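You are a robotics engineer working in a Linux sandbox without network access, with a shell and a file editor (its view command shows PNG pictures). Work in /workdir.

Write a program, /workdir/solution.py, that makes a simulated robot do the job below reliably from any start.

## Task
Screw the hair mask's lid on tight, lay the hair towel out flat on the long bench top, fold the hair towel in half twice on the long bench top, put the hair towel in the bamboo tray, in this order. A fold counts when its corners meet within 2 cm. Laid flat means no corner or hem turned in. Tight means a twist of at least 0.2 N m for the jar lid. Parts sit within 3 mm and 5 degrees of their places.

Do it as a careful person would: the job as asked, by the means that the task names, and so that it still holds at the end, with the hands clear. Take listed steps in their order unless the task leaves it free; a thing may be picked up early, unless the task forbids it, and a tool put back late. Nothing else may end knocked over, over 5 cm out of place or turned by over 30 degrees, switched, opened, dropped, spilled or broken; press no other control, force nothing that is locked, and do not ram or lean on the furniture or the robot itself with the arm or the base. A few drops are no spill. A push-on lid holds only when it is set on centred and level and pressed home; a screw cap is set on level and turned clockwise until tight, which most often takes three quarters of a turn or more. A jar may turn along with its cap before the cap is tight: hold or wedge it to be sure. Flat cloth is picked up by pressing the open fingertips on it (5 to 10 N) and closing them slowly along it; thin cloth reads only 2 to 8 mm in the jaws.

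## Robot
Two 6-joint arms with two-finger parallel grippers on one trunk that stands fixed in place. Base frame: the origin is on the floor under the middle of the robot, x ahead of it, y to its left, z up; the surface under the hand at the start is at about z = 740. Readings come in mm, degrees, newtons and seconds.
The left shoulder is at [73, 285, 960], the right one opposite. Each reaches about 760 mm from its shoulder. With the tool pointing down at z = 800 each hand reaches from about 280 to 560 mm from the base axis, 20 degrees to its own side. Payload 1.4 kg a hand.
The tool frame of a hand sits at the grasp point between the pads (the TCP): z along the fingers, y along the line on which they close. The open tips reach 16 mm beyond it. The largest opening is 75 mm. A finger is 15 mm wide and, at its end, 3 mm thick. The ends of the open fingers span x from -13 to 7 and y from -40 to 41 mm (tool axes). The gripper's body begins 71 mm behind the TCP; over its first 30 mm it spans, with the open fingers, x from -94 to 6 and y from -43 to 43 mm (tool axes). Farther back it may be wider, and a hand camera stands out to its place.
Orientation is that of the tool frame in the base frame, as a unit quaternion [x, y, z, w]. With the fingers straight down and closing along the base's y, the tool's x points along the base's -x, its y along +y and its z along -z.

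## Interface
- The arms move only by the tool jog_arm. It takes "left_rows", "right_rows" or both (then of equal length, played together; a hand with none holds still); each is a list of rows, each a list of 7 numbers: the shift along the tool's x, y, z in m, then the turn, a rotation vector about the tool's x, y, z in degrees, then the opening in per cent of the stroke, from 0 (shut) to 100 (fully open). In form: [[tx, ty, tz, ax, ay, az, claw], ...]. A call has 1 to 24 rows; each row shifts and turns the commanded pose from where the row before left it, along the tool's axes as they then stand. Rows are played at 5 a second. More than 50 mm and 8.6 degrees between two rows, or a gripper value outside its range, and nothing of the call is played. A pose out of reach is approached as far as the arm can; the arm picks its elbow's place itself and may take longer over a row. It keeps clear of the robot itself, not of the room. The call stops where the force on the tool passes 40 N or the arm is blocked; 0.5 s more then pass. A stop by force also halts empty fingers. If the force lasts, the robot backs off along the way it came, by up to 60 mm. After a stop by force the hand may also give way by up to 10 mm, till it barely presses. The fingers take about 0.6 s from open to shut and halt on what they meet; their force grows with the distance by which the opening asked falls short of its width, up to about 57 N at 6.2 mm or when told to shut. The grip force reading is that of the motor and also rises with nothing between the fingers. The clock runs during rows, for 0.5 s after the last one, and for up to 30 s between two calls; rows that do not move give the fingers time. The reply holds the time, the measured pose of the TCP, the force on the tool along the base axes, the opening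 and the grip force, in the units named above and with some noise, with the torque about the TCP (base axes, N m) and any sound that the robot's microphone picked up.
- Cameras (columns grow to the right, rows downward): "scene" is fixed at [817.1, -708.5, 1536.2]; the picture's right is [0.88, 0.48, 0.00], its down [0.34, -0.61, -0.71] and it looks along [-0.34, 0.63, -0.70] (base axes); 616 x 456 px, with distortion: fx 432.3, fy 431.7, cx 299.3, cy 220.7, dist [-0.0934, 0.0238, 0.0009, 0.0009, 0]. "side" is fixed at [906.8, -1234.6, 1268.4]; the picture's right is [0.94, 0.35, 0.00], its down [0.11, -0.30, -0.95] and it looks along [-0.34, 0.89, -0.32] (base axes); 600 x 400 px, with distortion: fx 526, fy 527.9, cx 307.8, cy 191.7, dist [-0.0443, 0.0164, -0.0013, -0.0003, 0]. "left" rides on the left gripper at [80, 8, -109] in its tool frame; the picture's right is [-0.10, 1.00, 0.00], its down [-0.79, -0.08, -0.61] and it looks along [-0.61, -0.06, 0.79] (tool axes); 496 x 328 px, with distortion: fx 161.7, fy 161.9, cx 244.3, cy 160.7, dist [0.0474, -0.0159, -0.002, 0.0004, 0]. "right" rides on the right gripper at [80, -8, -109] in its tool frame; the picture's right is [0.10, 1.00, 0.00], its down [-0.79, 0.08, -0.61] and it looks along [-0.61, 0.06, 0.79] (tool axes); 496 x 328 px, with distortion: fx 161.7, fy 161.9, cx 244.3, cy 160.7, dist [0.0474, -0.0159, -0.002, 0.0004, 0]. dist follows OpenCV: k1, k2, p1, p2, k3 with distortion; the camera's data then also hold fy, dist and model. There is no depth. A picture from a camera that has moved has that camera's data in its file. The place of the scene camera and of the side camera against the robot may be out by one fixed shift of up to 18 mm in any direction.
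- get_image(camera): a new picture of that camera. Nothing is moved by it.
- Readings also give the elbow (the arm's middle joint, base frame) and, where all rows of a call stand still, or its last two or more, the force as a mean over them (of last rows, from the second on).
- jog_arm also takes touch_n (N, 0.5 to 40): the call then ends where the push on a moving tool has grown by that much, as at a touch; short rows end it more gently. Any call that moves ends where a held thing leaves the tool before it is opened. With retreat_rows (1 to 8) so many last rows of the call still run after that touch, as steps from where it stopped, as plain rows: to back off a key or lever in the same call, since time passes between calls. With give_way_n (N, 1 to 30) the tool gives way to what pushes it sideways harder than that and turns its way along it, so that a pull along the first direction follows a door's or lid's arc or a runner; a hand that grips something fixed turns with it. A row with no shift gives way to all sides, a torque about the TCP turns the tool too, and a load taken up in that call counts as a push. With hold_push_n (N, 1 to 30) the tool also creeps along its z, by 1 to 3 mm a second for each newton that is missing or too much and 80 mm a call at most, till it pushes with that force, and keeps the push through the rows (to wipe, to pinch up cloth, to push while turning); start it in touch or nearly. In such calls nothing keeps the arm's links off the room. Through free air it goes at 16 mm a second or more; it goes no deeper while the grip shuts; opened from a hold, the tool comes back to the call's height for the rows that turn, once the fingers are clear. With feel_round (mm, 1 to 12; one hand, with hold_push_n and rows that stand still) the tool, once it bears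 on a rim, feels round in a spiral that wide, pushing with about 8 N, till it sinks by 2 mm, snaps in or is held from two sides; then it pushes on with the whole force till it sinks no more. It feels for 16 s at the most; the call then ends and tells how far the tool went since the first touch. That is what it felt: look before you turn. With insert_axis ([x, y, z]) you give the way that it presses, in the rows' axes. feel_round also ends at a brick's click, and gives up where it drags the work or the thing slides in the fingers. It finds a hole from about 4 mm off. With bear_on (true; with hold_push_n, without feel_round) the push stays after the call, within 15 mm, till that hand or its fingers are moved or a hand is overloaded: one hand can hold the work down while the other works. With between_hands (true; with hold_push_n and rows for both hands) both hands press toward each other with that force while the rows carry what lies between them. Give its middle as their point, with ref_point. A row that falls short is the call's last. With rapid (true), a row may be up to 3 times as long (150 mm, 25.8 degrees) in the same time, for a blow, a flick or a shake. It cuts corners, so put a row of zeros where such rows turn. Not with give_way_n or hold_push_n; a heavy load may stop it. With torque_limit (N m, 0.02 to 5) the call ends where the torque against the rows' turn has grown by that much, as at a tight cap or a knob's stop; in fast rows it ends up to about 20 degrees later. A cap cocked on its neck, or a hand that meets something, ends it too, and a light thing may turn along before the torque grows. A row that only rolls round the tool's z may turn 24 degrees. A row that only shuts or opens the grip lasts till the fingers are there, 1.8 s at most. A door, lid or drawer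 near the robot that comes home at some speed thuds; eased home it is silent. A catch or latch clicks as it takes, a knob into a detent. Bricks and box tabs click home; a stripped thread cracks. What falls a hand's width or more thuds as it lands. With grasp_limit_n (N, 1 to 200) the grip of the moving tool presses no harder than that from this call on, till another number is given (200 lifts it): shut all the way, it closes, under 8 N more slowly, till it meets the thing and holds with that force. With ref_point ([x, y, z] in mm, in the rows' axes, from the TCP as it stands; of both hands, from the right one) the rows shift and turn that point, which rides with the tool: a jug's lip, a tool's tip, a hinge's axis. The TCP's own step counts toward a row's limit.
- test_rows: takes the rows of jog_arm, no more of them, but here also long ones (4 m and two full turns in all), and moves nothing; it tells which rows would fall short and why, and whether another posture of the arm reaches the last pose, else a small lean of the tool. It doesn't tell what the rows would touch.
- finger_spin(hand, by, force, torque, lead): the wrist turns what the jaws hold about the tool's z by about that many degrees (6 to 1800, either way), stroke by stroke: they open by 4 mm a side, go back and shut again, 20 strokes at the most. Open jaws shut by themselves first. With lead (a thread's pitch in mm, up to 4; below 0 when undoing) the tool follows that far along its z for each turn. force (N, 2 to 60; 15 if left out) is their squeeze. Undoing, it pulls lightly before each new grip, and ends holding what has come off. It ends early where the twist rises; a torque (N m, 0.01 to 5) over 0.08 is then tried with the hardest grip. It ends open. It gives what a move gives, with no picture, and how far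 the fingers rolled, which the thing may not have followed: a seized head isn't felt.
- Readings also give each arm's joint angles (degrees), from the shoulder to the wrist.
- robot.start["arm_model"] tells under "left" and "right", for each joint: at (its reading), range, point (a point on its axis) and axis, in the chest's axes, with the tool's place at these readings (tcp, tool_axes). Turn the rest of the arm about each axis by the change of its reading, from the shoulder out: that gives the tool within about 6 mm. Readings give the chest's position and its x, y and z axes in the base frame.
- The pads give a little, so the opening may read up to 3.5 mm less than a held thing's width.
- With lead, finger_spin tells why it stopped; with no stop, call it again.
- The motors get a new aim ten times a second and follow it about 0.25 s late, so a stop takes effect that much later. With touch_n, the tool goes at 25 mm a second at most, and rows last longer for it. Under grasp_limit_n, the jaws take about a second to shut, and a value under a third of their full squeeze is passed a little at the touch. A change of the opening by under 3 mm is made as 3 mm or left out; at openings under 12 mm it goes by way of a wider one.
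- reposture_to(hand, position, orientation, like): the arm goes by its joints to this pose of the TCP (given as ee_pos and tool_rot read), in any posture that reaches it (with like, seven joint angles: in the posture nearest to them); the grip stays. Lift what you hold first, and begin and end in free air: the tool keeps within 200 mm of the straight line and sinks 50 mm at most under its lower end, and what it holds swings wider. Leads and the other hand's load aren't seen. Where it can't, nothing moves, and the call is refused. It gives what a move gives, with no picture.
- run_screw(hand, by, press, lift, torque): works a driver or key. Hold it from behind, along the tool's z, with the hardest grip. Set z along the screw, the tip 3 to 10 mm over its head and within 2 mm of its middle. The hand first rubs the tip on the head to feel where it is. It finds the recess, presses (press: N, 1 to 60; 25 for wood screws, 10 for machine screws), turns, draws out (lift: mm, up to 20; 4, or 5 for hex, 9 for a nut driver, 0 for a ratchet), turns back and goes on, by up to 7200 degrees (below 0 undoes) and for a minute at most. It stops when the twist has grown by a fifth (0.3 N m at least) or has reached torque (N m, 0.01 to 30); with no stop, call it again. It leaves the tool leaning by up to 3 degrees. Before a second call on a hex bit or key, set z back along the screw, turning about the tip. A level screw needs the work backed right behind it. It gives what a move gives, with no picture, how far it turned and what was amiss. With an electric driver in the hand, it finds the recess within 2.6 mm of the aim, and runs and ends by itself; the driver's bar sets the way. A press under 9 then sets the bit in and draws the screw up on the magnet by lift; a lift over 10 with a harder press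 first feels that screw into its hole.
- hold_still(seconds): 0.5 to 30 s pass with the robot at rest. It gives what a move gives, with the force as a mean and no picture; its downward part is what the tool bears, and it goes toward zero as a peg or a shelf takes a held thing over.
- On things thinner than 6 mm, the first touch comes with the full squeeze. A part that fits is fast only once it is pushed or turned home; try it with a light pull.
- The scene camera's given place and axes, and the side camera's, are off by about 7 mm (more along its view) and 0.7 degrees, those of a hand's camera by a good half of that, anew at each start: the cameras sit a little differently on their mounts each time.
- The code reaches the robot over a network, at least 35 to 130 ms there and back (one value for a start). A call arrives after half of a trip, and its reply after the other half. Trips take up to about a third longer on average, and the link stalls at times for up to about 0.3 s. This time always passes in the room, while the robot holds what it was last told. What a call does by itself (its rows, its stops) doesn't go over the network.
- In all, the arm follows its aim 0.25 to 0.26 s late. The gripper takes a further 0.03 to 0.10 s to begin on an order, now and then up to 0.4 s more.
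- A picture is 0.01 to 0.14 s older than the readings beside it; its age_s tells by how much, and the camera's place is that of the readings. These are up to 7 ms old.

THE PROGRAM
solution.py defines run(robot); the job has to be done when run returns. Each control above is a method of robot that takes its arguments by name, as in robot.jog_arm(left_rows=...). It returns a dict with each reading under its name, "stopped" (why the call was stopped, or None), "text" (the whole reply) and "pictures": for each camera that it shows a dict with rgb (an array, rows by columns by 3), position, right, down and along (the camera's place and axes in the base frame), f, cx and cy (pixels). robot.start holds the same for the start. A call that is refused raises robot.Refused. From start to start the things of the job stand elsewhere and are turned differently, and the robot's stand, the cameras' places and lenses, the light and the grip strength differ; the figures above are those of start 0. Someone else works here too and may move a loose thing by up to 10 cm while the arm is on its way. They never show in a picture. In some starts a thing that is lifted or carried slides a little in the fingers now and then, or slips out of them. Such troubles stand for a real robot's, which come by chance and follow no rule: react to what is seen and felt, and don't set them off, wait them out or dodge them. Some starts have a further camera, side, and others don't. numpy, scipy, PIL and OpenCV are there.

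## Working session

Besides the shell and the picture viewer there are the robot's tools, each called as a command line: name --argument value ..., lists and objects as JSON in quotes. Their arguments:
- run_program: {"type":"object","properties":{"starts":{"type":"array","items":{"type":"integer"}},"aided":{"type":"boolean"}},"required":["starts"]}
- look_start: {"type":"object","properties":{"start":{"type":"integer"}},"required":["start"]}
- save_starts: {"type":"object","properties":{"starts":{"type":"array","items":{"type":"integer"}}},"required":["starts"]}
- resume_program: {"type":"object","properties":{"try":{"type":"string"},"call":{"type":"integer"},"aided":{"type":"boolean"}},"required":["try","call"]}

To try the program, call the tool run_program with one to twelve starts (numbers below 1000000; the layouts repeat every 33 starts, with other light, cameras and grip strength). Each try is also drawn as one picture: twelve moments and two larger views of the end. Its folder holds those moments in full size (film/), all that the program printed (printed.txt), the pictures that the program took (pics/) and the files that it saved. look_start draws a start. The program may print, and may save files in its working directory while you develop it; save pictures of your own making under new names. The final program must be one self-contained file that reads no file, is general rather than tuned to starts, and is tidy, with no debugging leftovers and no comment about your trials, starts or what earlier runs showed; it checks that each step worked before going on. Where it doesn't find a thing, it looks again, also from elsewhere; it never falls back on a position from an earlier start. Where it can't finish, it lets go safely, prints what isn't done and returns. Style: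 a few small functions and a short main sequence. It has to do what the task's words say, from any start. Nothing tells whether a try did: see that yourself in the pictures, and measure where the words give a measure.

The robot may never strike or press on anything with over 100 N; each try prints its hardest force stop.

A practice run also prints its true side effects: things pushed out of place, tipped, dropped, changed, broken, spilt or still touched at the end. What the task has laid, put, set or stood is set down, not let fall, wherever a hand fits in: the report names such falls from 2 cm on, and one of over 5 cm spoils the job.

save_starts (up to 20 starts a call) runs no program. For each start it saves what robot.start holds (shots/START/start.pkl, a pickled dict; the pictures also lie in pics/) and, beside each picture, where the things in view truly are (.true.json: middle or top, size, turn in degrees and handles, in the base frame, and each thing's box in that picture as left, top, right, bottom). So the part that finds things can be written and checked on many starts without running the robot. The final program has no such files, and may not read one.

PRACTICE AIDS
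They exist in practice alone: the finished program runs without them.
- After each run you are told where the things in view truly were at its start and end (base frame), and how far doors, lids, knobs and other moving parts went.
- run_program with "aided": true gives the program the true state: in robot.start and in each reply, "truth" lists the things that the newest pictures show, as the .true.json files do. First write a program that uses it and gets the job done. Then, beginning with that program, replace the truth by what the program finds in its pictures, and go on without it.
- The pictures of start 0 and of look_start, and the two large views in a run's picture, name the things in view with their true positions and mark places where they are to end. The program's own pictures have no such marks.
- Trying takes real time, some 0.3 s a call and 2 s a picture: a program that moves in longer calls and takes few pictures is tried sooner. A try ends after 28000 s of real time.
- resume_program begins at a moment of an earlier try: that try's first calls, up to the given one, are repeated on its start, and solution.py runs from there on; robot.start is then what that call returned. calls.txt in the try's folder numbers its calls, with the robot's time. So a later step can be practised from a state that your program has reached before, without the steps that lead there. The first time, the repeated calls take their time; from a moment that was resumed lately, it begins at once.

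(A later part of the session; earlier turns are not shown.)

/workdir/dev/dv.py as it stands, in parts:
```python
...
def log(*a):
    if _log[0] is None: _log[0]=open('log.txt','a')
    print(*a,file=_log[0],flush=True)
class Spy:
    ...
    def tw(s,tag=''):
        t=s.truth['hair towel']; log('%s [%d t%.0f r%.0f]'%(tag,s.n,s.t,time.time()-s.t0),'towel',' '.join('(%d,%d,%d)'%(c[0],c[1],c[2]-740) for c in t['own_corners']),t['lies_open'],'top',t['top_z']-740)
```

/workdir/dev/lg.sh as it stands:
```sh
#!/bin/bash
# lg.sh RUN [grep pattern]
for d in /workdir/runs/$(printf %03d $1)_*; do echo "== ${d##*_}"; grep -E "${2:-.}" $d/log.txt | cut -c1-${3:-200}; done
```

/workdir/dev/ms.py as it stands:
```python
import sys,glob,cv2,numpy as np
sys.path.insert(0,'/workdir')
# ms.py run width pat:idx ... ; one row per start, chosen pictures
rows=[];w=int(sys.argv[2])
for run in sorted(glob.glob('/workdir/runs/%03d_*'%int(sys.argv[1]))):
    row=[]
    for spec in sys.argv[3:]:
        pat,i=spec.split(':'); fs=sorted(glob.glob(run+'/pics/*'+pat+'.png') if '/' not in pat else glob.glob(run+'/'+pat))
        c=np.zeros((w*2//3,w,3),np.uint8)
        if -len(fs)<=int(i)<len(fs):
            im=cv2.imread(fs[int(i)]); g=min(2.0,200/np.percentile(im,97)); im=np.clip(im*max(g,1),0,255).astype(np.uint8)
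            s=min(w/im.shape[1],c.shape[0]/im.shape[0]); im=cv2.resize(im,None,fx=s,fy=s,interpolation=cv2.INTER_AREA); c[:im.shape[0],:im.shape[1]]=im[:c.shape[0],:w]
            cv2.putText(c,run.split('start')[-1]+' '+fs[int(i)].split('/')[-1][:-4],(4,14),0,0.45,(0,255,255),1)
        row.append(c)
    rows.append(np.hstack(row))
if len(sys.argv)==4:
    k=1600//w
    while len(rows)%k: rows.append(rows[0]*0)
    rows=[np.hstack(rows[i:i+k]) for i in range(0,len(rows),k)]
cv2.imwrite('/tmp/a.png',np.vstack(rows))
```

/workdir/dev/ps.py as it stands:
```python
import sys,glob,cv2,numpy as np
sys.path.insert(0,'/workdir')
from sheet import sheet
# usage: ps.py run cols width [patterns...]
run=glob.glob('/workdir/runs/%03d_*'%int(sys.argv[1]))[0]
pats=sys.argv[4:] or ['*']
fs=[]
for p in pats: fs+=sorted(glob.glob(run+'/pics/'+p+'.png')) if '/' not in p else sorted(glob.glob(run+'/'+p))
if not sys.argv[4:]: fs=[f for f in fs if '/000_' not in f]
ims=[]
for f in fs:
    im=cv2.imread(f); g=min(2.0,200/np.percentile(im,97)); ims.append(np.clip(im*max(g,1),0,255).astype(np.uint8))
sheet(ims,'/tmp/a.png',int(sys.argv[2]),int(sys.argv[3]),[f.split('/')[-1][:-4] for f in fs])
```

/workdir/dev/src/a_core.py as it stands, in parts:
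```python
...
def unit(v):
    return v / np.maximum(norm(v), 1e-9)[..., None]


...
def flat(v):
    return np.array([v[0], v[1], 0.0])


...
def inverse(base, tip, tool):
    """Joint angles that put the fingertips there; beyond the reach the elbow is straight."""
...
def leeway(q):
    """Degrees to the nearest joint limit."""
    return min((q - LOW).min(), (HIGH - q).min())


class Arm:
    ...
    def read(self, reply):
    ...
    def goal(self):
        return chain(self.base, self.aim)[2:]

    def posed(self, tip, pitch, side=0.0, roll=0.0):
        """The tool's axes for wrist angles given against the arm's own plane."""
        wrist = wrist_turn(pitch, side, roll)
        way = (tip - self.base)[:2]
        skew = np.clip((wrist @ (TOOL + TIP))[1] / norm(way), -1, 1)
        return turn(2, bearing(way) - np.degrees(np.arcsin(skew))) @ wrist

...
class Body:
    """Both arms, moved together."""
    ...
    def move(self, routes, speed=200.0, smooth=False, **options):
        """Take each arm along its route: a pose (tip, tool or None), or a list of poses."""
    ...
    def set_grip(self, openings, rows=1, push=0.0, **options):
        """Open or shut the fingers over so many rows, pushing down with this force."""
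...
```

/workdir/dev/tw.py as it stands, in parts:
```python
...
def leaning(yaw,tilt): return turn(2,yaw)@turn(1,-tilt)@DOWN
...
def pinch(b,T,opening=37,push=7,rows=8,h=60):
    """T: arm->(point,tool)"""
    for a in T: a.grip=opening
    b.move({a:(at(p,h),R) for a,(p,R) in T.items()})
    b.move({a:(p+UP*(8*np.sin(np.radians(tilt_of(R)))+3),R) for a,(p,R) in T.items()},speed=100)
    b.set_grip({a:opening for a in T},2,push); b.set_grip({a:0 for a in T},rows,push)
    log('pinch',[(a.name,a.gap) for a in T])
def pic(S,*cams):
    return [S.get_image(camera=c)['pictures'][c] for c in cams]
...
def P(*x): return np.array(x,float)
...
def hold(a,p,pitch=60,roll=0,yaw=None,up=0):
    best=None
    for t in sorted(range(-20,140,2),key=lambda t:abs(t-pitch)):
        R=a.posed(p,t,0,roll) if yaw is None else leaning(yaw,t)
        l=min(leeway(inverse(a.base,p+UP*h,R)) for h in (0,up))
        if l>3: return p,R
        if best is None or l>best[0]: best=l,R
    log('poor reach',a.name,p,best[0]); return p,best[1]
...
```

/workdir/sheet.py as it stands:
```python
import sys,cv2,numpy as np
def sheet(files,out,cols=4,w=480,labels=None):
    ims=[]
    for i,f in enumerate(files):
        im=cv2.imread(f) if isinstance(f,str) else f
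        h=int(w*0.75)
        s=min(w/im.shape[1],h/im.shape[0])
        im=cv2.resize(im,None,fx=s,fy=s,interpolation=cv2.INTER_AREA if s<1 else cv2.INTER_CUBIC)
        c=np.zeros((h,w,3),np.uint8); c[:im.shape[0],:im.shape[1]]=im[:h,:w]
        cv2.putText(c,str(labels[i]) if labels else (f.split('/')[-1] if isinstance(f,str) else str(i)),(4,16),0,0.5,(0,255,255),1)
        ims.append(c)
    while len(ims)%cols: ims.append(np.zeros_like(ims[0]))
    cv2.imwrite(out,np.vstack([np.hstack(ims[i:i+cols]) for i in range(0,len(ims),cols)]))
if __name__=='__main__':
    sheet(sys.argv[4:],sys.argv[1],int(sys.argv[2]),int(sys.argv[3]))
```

```bash
cd /workdir; dev/lg.sh 14 'take|STOP|diag|mid|pinch|let|edge|laid|poor|TROU' 150; python3 dev/ms.py 14 320 side:2 right:1 right:2 side:3 right:3
```

```text
== start1
pinch [('right', 7.6)]
mid [7 t21 r45] towel (550,-22,548) (525,10,445) (614,-18,169) (569,-55,215) 0.11 top 599.0
take 2 left 5.4 [ 22.8   4.3 -20.9] hang [ 60.1 175.3 434.3 389.7]
diag [14 t38 r98] towel (597,-276,260) (689,-207,139) (600,152,286) (579,0,92) 0.23 top 291.0
let go [18 t46 r120] towel (388,-236,63) (575,-182,6) (416,158,74) (545,-8,3) 0.51 top 79.0
pinch [('right', 3.8)]
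edge [26 t61 r159] towel (598,-301,71) (655,-290,273) (600,126,321) (575,126,102) 0.17 top 324.0
laid [28 t67 r170] towel (602,-307,3) (444,-291,13) (410,128,50) (587,131,3) 0.81 top 54.0
== start15
pinch [('right', 2.9)]
mid [7 t18 r32] towel (559,-24,549) (592,-32,520) (601,-38,257) (557,-113,276) 0.11 top 658.0
take 2 left 4.8 [15.1  2.4  2.8] hang [ 56.1  88.1 346.3 329.9]
diag [14 t35 r71] towel (607,-289,209) (606,-145,322) (621,130,279) (641,8,120) 0.24 top 349.0
let go [18 t43 r90] towel (417,-312,3) (451,-98,14) (425,142,52) (552,93,3) 0.51 top 81.0
pinch [('right', 3.8)]
edge [26 t54 r120] towel (583,-273,62) (673,-201,190) (609,48,325) (559,57,134) 0.18 top 360.0
laid [28 t60 r132] towel (586,-356,19) (537,-228,14) (424,46,60) (575,48,3) 0.56 top 83.0
== start24
pinch [('right', 3.9)]
mid [7 t18 r39] towel (553,-41,535) (593,1,364) (611,-28,162) (525,-28,255) 0.11 top 601.0
take 2 left 2.0 [ 26.1   5.1 -40.5] hang [ 67.9 243.9 435.8 350.3]
diag [14 t31 r72] towel (590,-276,216) (580,-57,299) (591,156,301) (565,-6,107) 0.22 top 316.0
let go [18 t39 r92] towel (359,-258,3) (380,-8,31) (415,161,93) (512,51,5) 0.37 top 119.0
pinch [('right', 0.0)]
edge [26 t52 r126] towel (411,-3,3) (575,-66,70) (593,140,332) (587,68,115) 0.17 top 347.0
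laid [28 t57 r139] towel (403,-28,3) (580,-72,19) (410,147,66) (552,65,55) 0.23 top 91.0
== start28
pinch [('right', 4.4)]
mid [7 t21 r41] towel (562,-72,552) (557,9,374) (592,8,178) (502,-81,276) 0.11 top 612.0
take 2 left 2.6 [10.5  3.5 12.2] hang [ 60.9 233.6 429.7 335.9]
diag [14 t33 r67] towel (622,-306,215) (639,-191,80) (626,139,269) (612,-30,82) 0.14 top 293.0
let go [18 t41 r85] towel (400,-327,36) (579,-191,9) (425,147,41) (588,-16,5) 0.6 top 69.0
pinch [('right', 0.0)]
   STOP 26 stopped in row 5 (right hand): the held thing left the tool; the commanded pose is now the measured one
edge [26 t50 r109] towel (382,-322,3) (581,-185,8) (464,147,98) (599,3,5) 0.58 top 124.0
laid [29 t58 r125] towel (374,-108,3) (638,-134,8) (421,126,13) (616,9,28) 0.39 top 48.0
```

View /tmp/a.png

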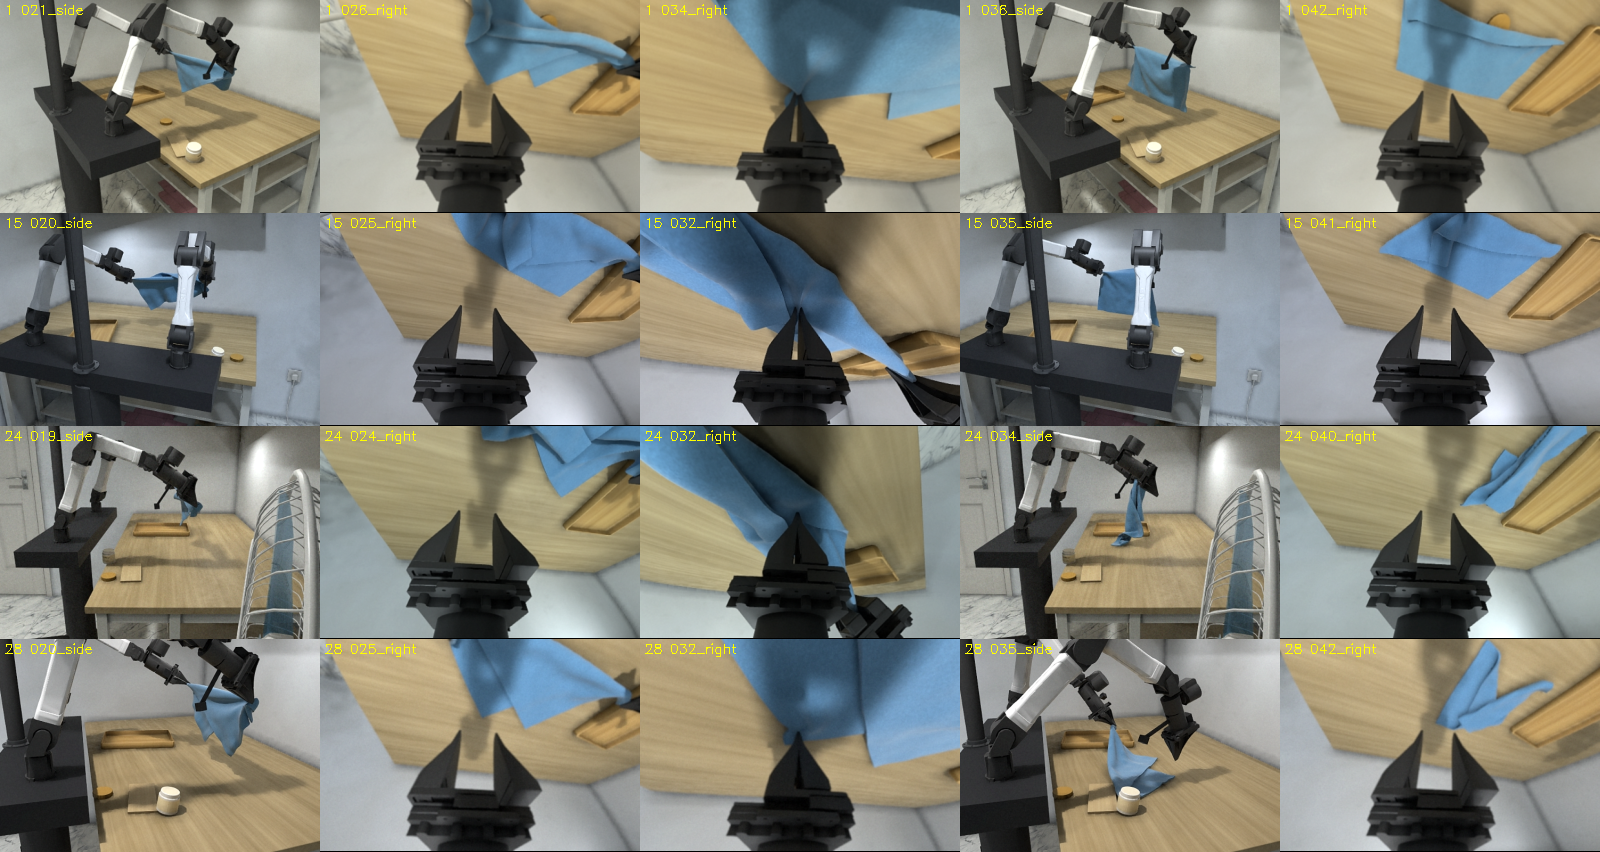

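```bash
cd /workdir; cat >> dev/tw.py <<'E'
def ends(S):
    """corners as far-left, far-right, near-left, near-right of a roughly flat towel"""
    C=S.C(); pairs=sorted([(0,3),(1,2)],key=lambda p:-C[list(p),0].sum())
    return [k for p in pairs for k in sorted(p,key=lambda k:-C[k,1])]
def relay(S,b,near,cy,inset=20,**kw):
    L,R=b.arms; C=S.C(); i,j=ends(S)[:2]; u=unit(flat(C[i]-C[j])); v=P(u[1],-u[0],0)
    T={a:hold(a,at(C[k]-a.sign*inset*u-inset*v,0),25,up=70) for a,k in((L,i),(R,j))}
    b.move({a:(p+UP*70,Rr) for a,(p,Rr) in T.items()}); pinch(b,T,**kw)
    w=225-inset-3
    b.move({a:hold(a,P(near+200,cy+a.sign*w,1050),60) for a in b.arms},smooth=True); S.tw('edge')
    b.move({a:[hold(a,P(near+270,cy+a.sign*w,985),55),hold(a,P(near+inset,cy+a.sign*w,752),30)] for a in b.arms},smooth=True,speed=150); S.tw('laid')
    b.set_grip({R:40,L:40},3); b.move({a:(a.tip+P(-15,0,70),None) for a in b.arms}); S.tw('flat')
E
cat > solution.py <<'E'
import sys; sys.path.insert(0,'/workdir/dev')
from tw import *
def run(robot):
    S=Spy(robot); b=Body(S); L,R=b.arms; pic(S,'scene'); S.tw('start')
    relay(S,b,425,-100,opening=45,push=9); pic(S,'scene','left','right')
    for n,(op,push,ins,yaw,tilt) in enumerate([(37,7,20,0,20),(50,7,25,0,20),(30,7,15,0,20),(37,4,20,0,20),(37,12,20,0,20),(40,8,18,45,20),(40,8,12,45,20),(40,8,20,-45,20),(40,8,15,90,10),(40,8,20,0,0),(40,8,20,0,45)]):
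        C=S.C(); i,j=ends(S)[2:]; u=unit(flat(C[i]-C[j])); v=P(u[1],-u[0],0)
        T={a:(at(C[k]-a.sign*ins*u+ins*v,0),leaning(-a.sign*yaw,tilt)) for a,k in((L,i),(R,j))}
        log('TRIAL',n,op,push,ins,yaw,tilt)
        try: pinch(b,T,op,push)
        except Trouble as e: log(e); continue
        p0={a:a.goal()[0] for a in b.arms}; Z=S.C()
        b.move({a:(p0[a]+UP*70,None) for a in b.arms},speed=120); D=S.C(); pic(S,'right','left')
        log('   ',*['%s gap %.1f rel %s'%(a.name[0],a.gap,(D[k]-a.tip).round()) for a,k in((L,i),(R,j))])
        b.move({a:(p0[a]+UP*5,None) for a in b.arms},speed=120); b.set_grip({L:op,R:op},3); b.move({a:(p0[a]+UP*60,None) for a in b.arms}); D=S.C()
        log('    moved',(D[i]-C[i]).round(),(D[j]-C[j]).round(),S.truth['hair towel']['lies_open'])
E
```

```text
(no output)
```

resume_program --try "runs/014_start1" --call 32 --aided true

```text
start 1: the program ran to its end; ended at 327 s after 123 calls; force stops 0; side effects: hair towel is still touched; picture: runs/015_start1/film.png
truly, at the start (base frame, mm): hair mask jar middle [302.0, -440.0, 772.0], turned 41.0 degrees; jar lid middle [403.0, -113.0, 747.0], turned 52.0 degrees; hair towel middle [541.0, -325.0, 760.0], its own corners [[497.0, -207.0, 743.0], [612.0, -244.0, 743.0], [656.0, -294.0, 771.0], [501.0, -436.0, 743.0]], 31% lying open; long bench top top [635.0, 135.0, 740.0], turned -90.0 degrees; towel basket top [435.0, 290.0, 745.0], turned -82.0 degrees; jar board middle [324.0, -334.0, 744.0], turned -111.0 degrees; bamboo tray middle [435.0, 290.0, 755.0], turned -82.0 degrees
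truly, at the end (base frame, mm): hair mask jar middle [302.0, -440.0, 772.0], turned 41.0 degrees; jar lid middle [379.0, -67.0, 747.0], turned 51.0 degrees; hair towel middle [493.0, -158.0, 748.0], its own corners [[372.0, -339.0, 743.0], [520.0, -362.0, 743.0], [625.0, 59.0, 743.0], [381.0, -10.0, 744.0]], 77% lying open; long bench top top [635.0, 135.0, 740.0], turned -90.0 degrees; towel basket top [435.0, 290.0, 745.0], turned -82.0 degrees; jar board middle [324.0, -334.0, 744.0], turned -111.0 degrees; bamboo tray middle [435.0, 290.0, 755.0], turned -82.0 degrees
```

```bash
cd /workdir; dev/lg.sh 15 . 130; python3 dev/ps.py 15 6 266 '0*_scene' '0[0-9][0-9]_right' '1*_right'
```

```text
== start1
start [1 t78 r1] towel (599,-307,3) (445,-289,24) (347,124,28) (588,131,3) 0.84 top 31.0
pinch [('left', 6.2), ('right', 7.0)]
edge [7 t100 r44] towel (651,-294,292) (559,-308,67) (580,120,61) (634,91,299) 0.23 top 313.0
laid [8 t105 r55] towel (484,-299,15) (557,-322,3) (637,106,3) (462,89,14) 0.68 top 29.0
flat [10 t107 r62] towel (475,-313,7) (552,-320,3) (637,106,3) (469,108,16) 0.69 top 25.0
TRIAL 0 37 7 20 0 20
pinch [('left', 3.8), ('right', 6.5)]
    l gap 3.8 rel [-17.  13.   4.] r gap 4.6 rel [-23.  -4.  -1.]
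    moved [-48. -47.   1.] [-6.  8.  7.] 0.64
TRIAL 1 50 7 25 0 20
pinch [('left', 3.2), ('right', 8.4)]
    l gap 3.2 rel [-34.   9. -19.] r gap 7.0 rel [-17.  -4.  -6.]
    moved [-8. -7. -8.] [ 3. -6. -4.] 0.65
TRIAL 2 30 7 15 0 20
pinch [('left', 2.4), ('right', 3.0)]
    l gap 2.4 rel [-21.  15. -12.] r gap 3.0 rel [-10.  -0. -13.]
    moved [-5.  1. -1.] [ 3. -5.  0.] 0.64
TRIAL 3 37 4 20 0 20
   STOP 47 stopped in row 7 (right hand): the held thing left the tool; the commanded pose is now the measured one
pinch [('left', 4.6), ('right', 5.1)]
    l gap 2.4 rel [-28.   4.  -6.] r gap 3.0 rel [-13.  -5. -26.]
    moved [ -2. -18.  -4.] [ 6. -3.  0.] 0.65
TRIAL 4 37 12 20 0 20
   STOP 57 stopped in row 3 (right hand): the held thing left the tool; the commanded pose is now the measured one
pinch [('left', 22.4), ('right', 22.4)]
    l gap 2.4 rel [-21.   7. -13.] r gap 3.2 rel [-10. -12. -20.]
    moved [ 1. -5.  1.] [-11.  -7.   0.] 0.64
TRIAL 5 40 8 18 45 20
pinch [('left', 1.9), ('right', 6.2)]
    l gap 1.6 rel [-9. 12.  5.] r gap 4.6 rel [-18. -15.   5.]
    moved [-5. -4.  3.] [ -4. -13.  12.] 0.64
TRIAL 6 40 8 12 45 20
   STOP 77 stopped in row 6 (left hand): the held thing left the tool; the commanded pose is now the measured one
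pinch [('left', 8.4), ('right', 9.7)]
    l gap 2.4 rel [-7. 11.  8.] r gap 3.8 rel [-12.  -8.  -6.]
    moved [ 0. -4.  1.] [-3. -8. -4.] 0.65
TRIAL 7 40 8 20 -45 20
   STOP 87 stopped in row 7 (right hand): the held thing left the tool; the commanded pose is now the measured one
pinch [('left', 5.4), ('right', 2.7)]
    l gap 2.4 rel [ -3.   3. -18.] r gap 2.4 rel [  2.  -5. -12.]
    moved [  1. -11.  -5.] [ 0. -6. -8.] 0.67
TRIAL 8 40 8 15 90 10
pinch [('left', 4.6), ('right', 7.0)]
    l gap 4.3 rel [-15.  11. -12.] r gap 5.7 rel [ -5. -20.  -6.]
    moved [ 0. -4. -1.] [ 4. -4. 17.] 0.65
TRIAL 9 40 8 20 0 0
   STOP 107 stopped in row 3 (right hand): the held thing left the tool; the commanded pose is now the measured one
pinch [('left', 23.8), ('right', 23.5)]
    l gap 2.4 rel [-22.  11.  -6.] r gap 3.5 rel [-93. -16. -64.]
    moved [ -5. -17.   2.] [-86.  15. -22.] 0.68
TRIAL 10 40 8 20 0 45
pinch [('left', 4.9), ('right', 5.7)]
    l gap 2.4 rel [-11.   2. -38.] r gap 5.1 rel [-21.   1. -23.]
    moved [-16.  -2.  -1.] [-9.  3. -1.] 0.77
```

View /tmp/a.png

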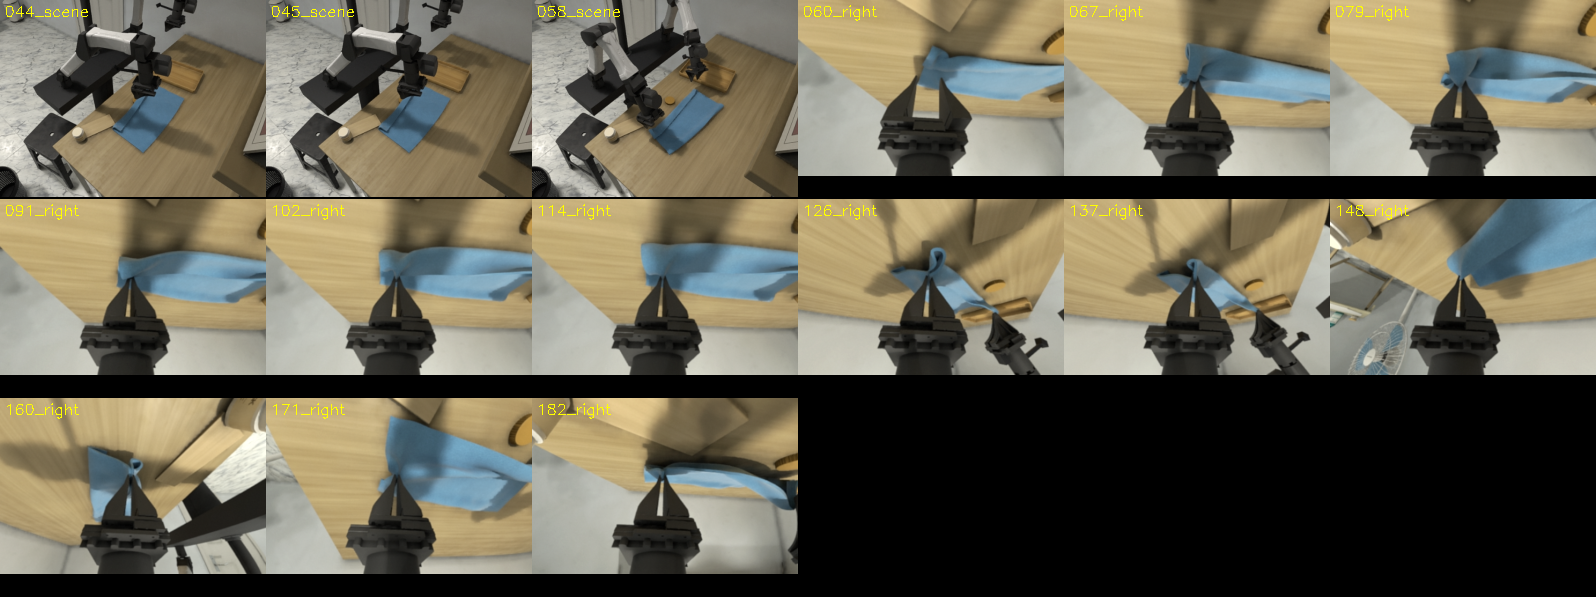

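```bash
cd /workdir; cat > solution.py <<'E'
import sys; sys.path.insert(0,'/workdir/dev')
from tw import *
SURVEY=[(300,300,260,-5,0),(440,330,240,0,0),(400,420,170,0,75),(430,170,170,0,-75),(600,150,130,45,0),(420,150,250,5,20),(580,330,300,60,-40)]
def run(robot):
    S=Spy(robot); b=Body(S); out=[]
    for x,y,h,pitch,roll in SURVEY:
        b.move({a:(P(x,y*a.sign,740+h),a.posed(P(x,y*a.sign,740+h),pitch,0,roll*a.sign)) for a in b.arms},speed=240)
        for a in b.arms: out.append((a.name,S.get_image(camera=a.name)['pictures'][a.name]))
    out.append(('scene',S.get_image(camera='scene')['pictures']['scene']))
    pickle.dump(dict(out=out,truth=S.truth,start=robot.start),open('cal.pkl','wb'))
E
cat > /tmp/t.py <<'E'
import sys; sys.path.insert(0,'/workdir/dev')
from tw import *
from solution import SURVEY
for n in('left','right'):
  a=Arm(n)
  for x,y,h,pitch,roll in SURVEY:
    p=P(x,y*a.sign,740+h); q=inverse(a.base,p,a.posed(p,pitch,0,roll*a.sign)); print(q,leeway(q).round())
E
PYTHONPATH=. python3 /tmp/t.py
```

```text
Traceback (most recent call last):
  File "/tmp/t.py", line 2, in <module>
    from tw import *
  File "/workdir/dev/tw.py", line 1, in <module>
    from dv import *
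  File "/workdir/dev/dv.py", line 4, in <module>
    exec(compile(open(_f).read(),_f,'exec'))
    ~~~~^^^^^^^^^^^^^^^^^^^^^^^^^^^^^^^^^^^^
  File "/workdir/dev/src/a_core.py", line 7, in <module>
    import cv2
ModuleNotFoundError: No module named 'cv2'
```

```bash
cd /workdir; PYTHONPATH=.:$PYTHONPATH python3 /tmp/t.py
```

```text
[ 0.   7.1 89.9 88.   0.  -0. ] -2.0
[ 4.5 36.9 51.9 91.2  0.   0. ] -5.0
[25.7 22.2 90.3 67.5  0.  75. ] 18.0
[-25.2  29.4  79.8  70.8   0.  -75. ] 15.0
[-15.5  35.7  89.9   9.3   0.    0. ] 66.0
[-20.6  32.6  55.9  86.5   0.   20. ] -0.0
[  0.4   9.4 100.1  10.5  -0.  -40. ] 68.0
[ 0.   7.1 89.9 88.   0.  -0. ] -2.0
[-4.5 36.9 51.9 91.2  0.  -0. ] -5.0
[-25.7  22.2  90.3  67.5   0.  -75. ] 18.0
[25.2 29.4 79.8 70.8  0.  75. ] 15.0
[15.5 35.7 89.9  9.3 -0.  -0. ] 66.0
[ 20.6  32.6  55.9  86.5  -0.  -20. ] -0.0
[ -0.4   9.4 100.1  10.5   0.   40. ] 68.0
```

```bash
cd /workdir; python3 - <<'E'
s=open('solution.py').read()
import re
s=re.sub(r'SURVEY=.*',"SURVEY=[(300,310,215,0,0),(430,330,200,3,0),(400,430,170,0,75),(430,170,170,0,-75),(600,160,130,45,0),(400,160,220,6,20),(560,330,300,60,-40)]",s,1)
open('solution.py','w').write(s)
E
PYTHONPATH=.:$PYTHONPATH python3 /tmp/t.py | head -7
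```

```text
[  2.4   2.  104.6  73.4   0.   -0. ] 13.0
[ 4.6 28.6 73.7 74.7  0.   0. ] 11.0
[27.2 22.9 89.2 67.8  0.  75. ] 18.0
[-25.2  29.4  79.8  70.8   0.  -75. ] 15.0
[-14.5  35.2  90.8   9.   -0.   -0. ] 67.0
[-20.2  24.   75.8  74.3   0.   20. ] 12.0
[  0.4   5.  105.   10.    0.  -40. ] 63.0<stdin>:3: DeprecationWarning: 'count' is passed as positional argument
```

run_program --starts '[2,6,7,10,14,17,20,26]' --aided true

```text
start 2: the program ran to its end; ended at 22 s after 23 calls; force stops 0; side effects: none; picture: runs/016_start2/film.png
truly, at the start (base frame, mm): hair mask jar middle [467.0, -472.0, 768.0], turned 24.0 degrees; jar lid middle [330.0, -193.0, 751.0], turned 50.0 degrees; hair towel middle [649.0, -374.0, 758.0], its own corners [[646.0, -244.0, 744.0], [747.0, -314.0, 743.0], [782.0, -440.0, 744.0], [572.0, -449.0, 743.0]], 35% lying open; long bench top top [685.0, 135.0, 740.0], turned -90.0 degrees; towel basket top [484.0, 337.0, 745.0], turned -78.0 degrees; jar board middle [422.0, -263.0, 744.0], turned -58.0 degrees
truly, at the end (base frame, mm): hair mask jar middle [467.0, -472.0, 768.0], turned 24.0 degrees; jar lid middle [330.0, -193.0, 751.0], turned 50.0 degrees; hair towel middle [649.0, -374.0, 758.0], its own corners [[646.0, -244.0, 744.0], [747.0, -314.0, 743.0], [782.0, -440.0, 744.0], [572.0, -449.0, 743.0]], 35% lying open; long bench top top [685.0, 135.0, 740.0], turned -90.0 degrees; towel basket top [484.0, 337.0, 745.0], turned -78.0 degrees; bamboo tray middle [484.0, 337.0, 755.0], turned -78.0 degrees; jar board middle [422.0, -263.0, 744.0], turned -58.0 degrees

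start 6: the program ran to its end; ended at 22 s after 23 calls; force stops 0; side effects: none; picture: runs/016_start6/film.png
truly, at the start (base frame, mm): hair mask jar middle [367.0, -255.0, 772.0], turned 108.0 degrees; jar lid middle [429.0, -374.0, 752.0], turned 3.0 degrees; hair towel middle [578.0, -392.0, 758.0], its own corners [[571.0, -257.0, 744.0], [678.0, -325.0, 743.0], [705.0, -454.0, 758.0], [491.0, -472.0, 744.0]], 36% lying open; long bench top top [635.0, 85.0, 740.0], turned -90.0 degrees; towel basket top [437.0, 258.0, 745.0], turned -87.0 degrees; jar board middle [345.0, -330.0, 744.0], turned -54.0 degrees; bamboo tray middle [437.0, 258.0, 755.0], turned -87.0 degrees
truly, at the end (base frame, mm): hair mask jar middle [367.0, -255.0, 772.0], turned 108.0 degrees; jar lid middle [429.0, -374.0, 752.0], turned 3.0 degrees; hair towel middle [578.0, -392.0, 758.0], its own corners [[571.0, -257.0, 744.0], [678.0, -325.0, 743.0], [705.0, -454.0, 758.0], [491.0, -472.0, 744.0]], 36% lying open; long bench top top [635.0, 85.0, 740.0], turned -90.0 degrees; towel basket top [437.0, 258.0, 745.0], turned -87.0 degrees; bamboo tray middle [437.0, 258.0, 755.0], turned -87.0 degrees; jar board middle [345.0, -330.0, 744.0], turned -54.0 degrees

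start 7: the program ran to its end; ended at 24 s after 23 calls; force stops 0; side effects: none; picture: runs/016_start7/film.png
truly, at the start (base frame, mm): hair mask jar middle [389.0, -421.0, 773.0], turned -7.0 degrees; jar lid middle [499.0, -373.0, 751.0], turned 109.0 degrees; hair towel middle [638.0, -408.0, 761.0], its own corners [[611.0, -291.0, 743.0], [724.0, -343.0, 743.0], [709.0, -355.0, 757.0], [580.0, -502.0, 743.0]], 27% lying open; long bench top top [685.0, 85.0, 740.0], turned -90.0 degrees; towel basket top [492.0, 235.0, 745.0], turned -90.0 degrees; jar board middle [412.0, -355.0, 744.0], turned -58.0 degrees; bamboo tray middle [492.0, 235.0, 755.0], turned -90.0 degrees
truly, at the end (base frame, mm): hair mask jar middle [389.0, -421.0, 773.0], turned -7.0 degrees; jar lid middle [499.0, -373.0, 751.0], turned 109.0 degrees; hair towel middle [638.0, -408.0, 761.0], its own corners [[611.0, -291.0, 743.0], [724.0, -343.0, 743.0], [709.0, -355.0, 757.0], [580.0, -502.0, 743.0]], 27% lying open; long bench top top [685.0, 85.0, 740.0], turned -90.0 degrees; towel basket top [492.0, 235.0, 745.0], turned -90.0 degrees; bamboo tray middle [492.0, 235.0, 755.0], turned -90.0 degrees; jar board middle [412.0, -355.0, 744.0], turned -58.0 degrees

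start 10: the program ran to its end; ended at 24 s after 23 calls; force stops 0; side effects: none; picture: runs/016_start10/film.png
truly, at the start (base frame, mm): hair mask jar middle [414.0, 65.0, 776.0], turned -121.0 degrees; jar lid middle [377.0, -88.0, 747.0], turned 45.0 degrees; hair towel middle [666.0, 90.0, 762.0], its own corners [[552.0, 134.0, 743.0], [663.0, 196.0, 743.0], [671.0, 181.0, 752.0], [705.0, -10.0, 743.0]], 27% lying open; long bench top top [353.0, 474.0, 740.0], turned -45.0 degrees; towel basket top [97.0, 501.0, 745.0], turned -38.0 degrees; jar board middle [431.0, -1.0, 744.0], turned -47.0 degrees; bamboo tray middle [97.0, 501.0, 755.0], turned -38.0 degrees
truly, at the end (base frame, mm): hair mask jar middle [414.0, 65.0, 776.0], turned -121.0 degrees; jar lid middle [377.0, -88.0, 747.0], turned 45.0 degrees; hair towel middle [666.0, 90.0, 762.0], its own corners [[552.0, 134.0, 743.0], [663.0, 196.0, 743.0], [671.0, 181.0, 752.0], [705.0, -10.0, 743.0]], 27% lying open; long bench top top [353.0, 474.0, 740.0], turned -45.0 degrees; towel basket top [97.0, 501.0, 745.0], turned -38.0 degrees

start 14: the program ran to its end; ended at 23 s after 23 calls; force stops 0; side effects: none; picture: runs/016_start14/film.png
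truly, at the start (base frame, mm): hair mask jar middle [458.0, -315.0, 768.0], turned -129.0 degrees; jar lid middle [313.0, -405.0, 752.0], turned 141.0 degrees; hair towel middle [648.0, -372.0, 758.0], its own corners [[640.0, -239.0, 752.0], [741.0, -302.0, 743.0], [776.0, -395.0, 753.0], [557.0, -466.0, 743.0]], 34% lying open; long bench top top [635.0, 135.0, 740.0], turned -90.0 degrees; towel basket top [465.0, 351.0, 745.0], turned -91.0 degrees; jar board middle [337.0, -303.0, 744.0], turned -110.0 degrees
truly, at the end (base frame, mm): hair mask jar middle [458.0, -315.0, 768.0], turned -129.0 degrees; jar lid middle [313.0, -405.0, 752.0], turned 141.0 degrees; hair towel middle [648.0, -372.0, 758.0], its own corners [[640.0, -239.0, 752.0], [741.0, -302.0, 743.0], [776.0, -395.0, 753.0], [557.0, -466.0, 743.0]], 34% lying open; long bench top top [635.0, 135.0, 740.0], turned -90.0 degrees; towel basket top [465.0, 351.0, 745.0], turned -91.0 degrees; bamboo tray middle [465.0, 351.0, 755.0], turned -91.0 degrees; jar board middle [337.0, -303.0, 744.0], turned -110.0 degrees

start 17: the program ran to its end; ended at 21 s after 23 calls; force stops 0; side effects: none; picture: runs/016_start17/film.png
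truly, at the start (base frame, mm): hair mask jar middle [343.0, -242.0, 768.0], turned -55.0 degrees; jar lid middle [318.0, -458.0, 752.0], turned -12.0 degrees; hair towel middle [469.0, -504.0, 759.0], its own corners [[413.0, -391.0, 743.0], [537.0, -418.0, 743.0], [603.0, -496.0, 752.0], [436.0, -603.0, 745.0]], 32% lying open; long bench top top [535.0, 35.0, 740.0], turned -90.0 degrees; towel basket top [343.0, 197.0, 745.0], turned -101.0 degrees; jar board middle [237.0, -419.0, 744.0], turned -66.0 degrees; bamboo tray middle [343.0, 197.0, 755.0], turned -101.0 degrees
truly, at the end (base frame, mm): hair mask jar middle [343.0, -242.0, 768.0], turned -55.0 degrees; jar lid middle [318.0, -458.0, 752.0], turned -12.0 degrees; hair towel middle [469.0, -504.0, 759.0], its own corners [[413.0, -391.0, 743.0], [537.0, -418.0, 743.0], [603.0, -496.0, 752.0], [436.0, -603.0, 745.0]], 32% lying open; long bench top top [535.0, 35.0, 740.0], turned -90.0 degrees; towel basket top [343.0, 197.0, 745.0], turned -101.0 degrees; bamboo tray middle [343.0, 197.0, 755.0], turned -101.0 degrees; jar board middle [237.0, -419.0, 744.0], turned -66.0 degrees

start 20: the program ran to its end; ended at 24 s after 23 calls; force stops 0; side effects: none; picture: runs/016_start20/film.png
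truly, at the start (base frame, mm): hair mask jar middle [508.0, -315.0, 768.0], turned 44.0 degrees; jar lid middle [423.0, -421.0, 747.0], turned -12.0 degrees; hair towel middle [628.0, -422.0, 758.0], its own corners [[577.0, -303.0, 743.0], [701.0, -337.0, 743.0], [751.0, -413.0, 758.0], [574.0, -522.0, 743.0]], 35% lying open; long bench top top [685.0, 135.0, 740.0], turned -90.0 degrees; towel basket top [514.0, 314.0, 745.0], turned -96.0 degrees; jar board middle [379.0, -276.0, 744.0], turned -89.0 degrees
truly, at the end (base frame, mm): hair mask jar middle [508.0, -315.0, 768.0], turned 44.0 degrees; jar lid middle [423.0, -421.0, 747.0], turned -12.0 degrees; hair towel middle [628.0, -422.0, 758.0], its own corners [[577.0, -303.0, 743.0], [701.0, -337.0, 743.0], [751.0, -413.0, 758.0], [574.0, -522.0, 743.0]], 35% lying open; long bench top top [685.0, 135.0, 740.0], turned -90.0 degrees; towel basket top [514.0, 314.0, 745.0], turned -96.0 degrees; bamboo tray middle [514.0, 314.0, 755.0], turned -96.0 degrees; jar board middle [379.0, -276.0, 744.0], turned -89.0 degrees

start 26: the program ran to its end; ended at 22 s after 23 calls; force stops 0; side effects: none; picture: runs/016_start26/film.png
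truly, at the start (base frame, mm): hair mask jar middle [455.0, -315.0, 768.0], turned 49.0 degrees; jar lid middle [422.0, -203.0, 747.0], turned 128.0 degrees; hair towel middle [605.0, -331.0, 759.0], its own corners [[552.0, -219.0, 743.0], [675.0, -251.0, 743.0], [662.0, -271.0, 758.0], [565.0, -424.0, 743.0]], 30% lying open; long bench top top [635.0, 135.0, 740.0], turned -90.0 degrees; towel basket top [480.0, 339.0, 745.0], turned -109.0 degrees; jar board middle [317.0, -280.0, 744.0], turned -74.0 degrees
truly, at the end (base frame, mm): hair mask jar middle [455.0, -315.0, 768.0], turned 49.0 degrees; jar lid middle [422.0, -203.0, 747.0], turned 128.0 degrees; hair towel middle [605.0, -331.0, 759.0], its own corners [[552.0, -219.0, 743.0], [675.0, -251.0, 743.0], [662.0, -271.0, 758.0], [565.0, -424.0, 743.0]], 30% lying open; long bench top top [635.0, 135.0, 740.0], turned -90.0 degrees; towel basket top [480.0, 339.0, 745.0], turned -109.0 degrees; bamboo tray middle [480.0, 339.0, 755.0], turned -109.0 degrees; jar board middle [317.0, -280.0, 744.0], turned -74.0 degrees
```

```bash
cd /workdir; python3 dev/ps.py 16 4 400 '../016_start7/pics/0*_right.png' '../016_start7/pics/0*_left.png'
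```

```text
(no output)
```

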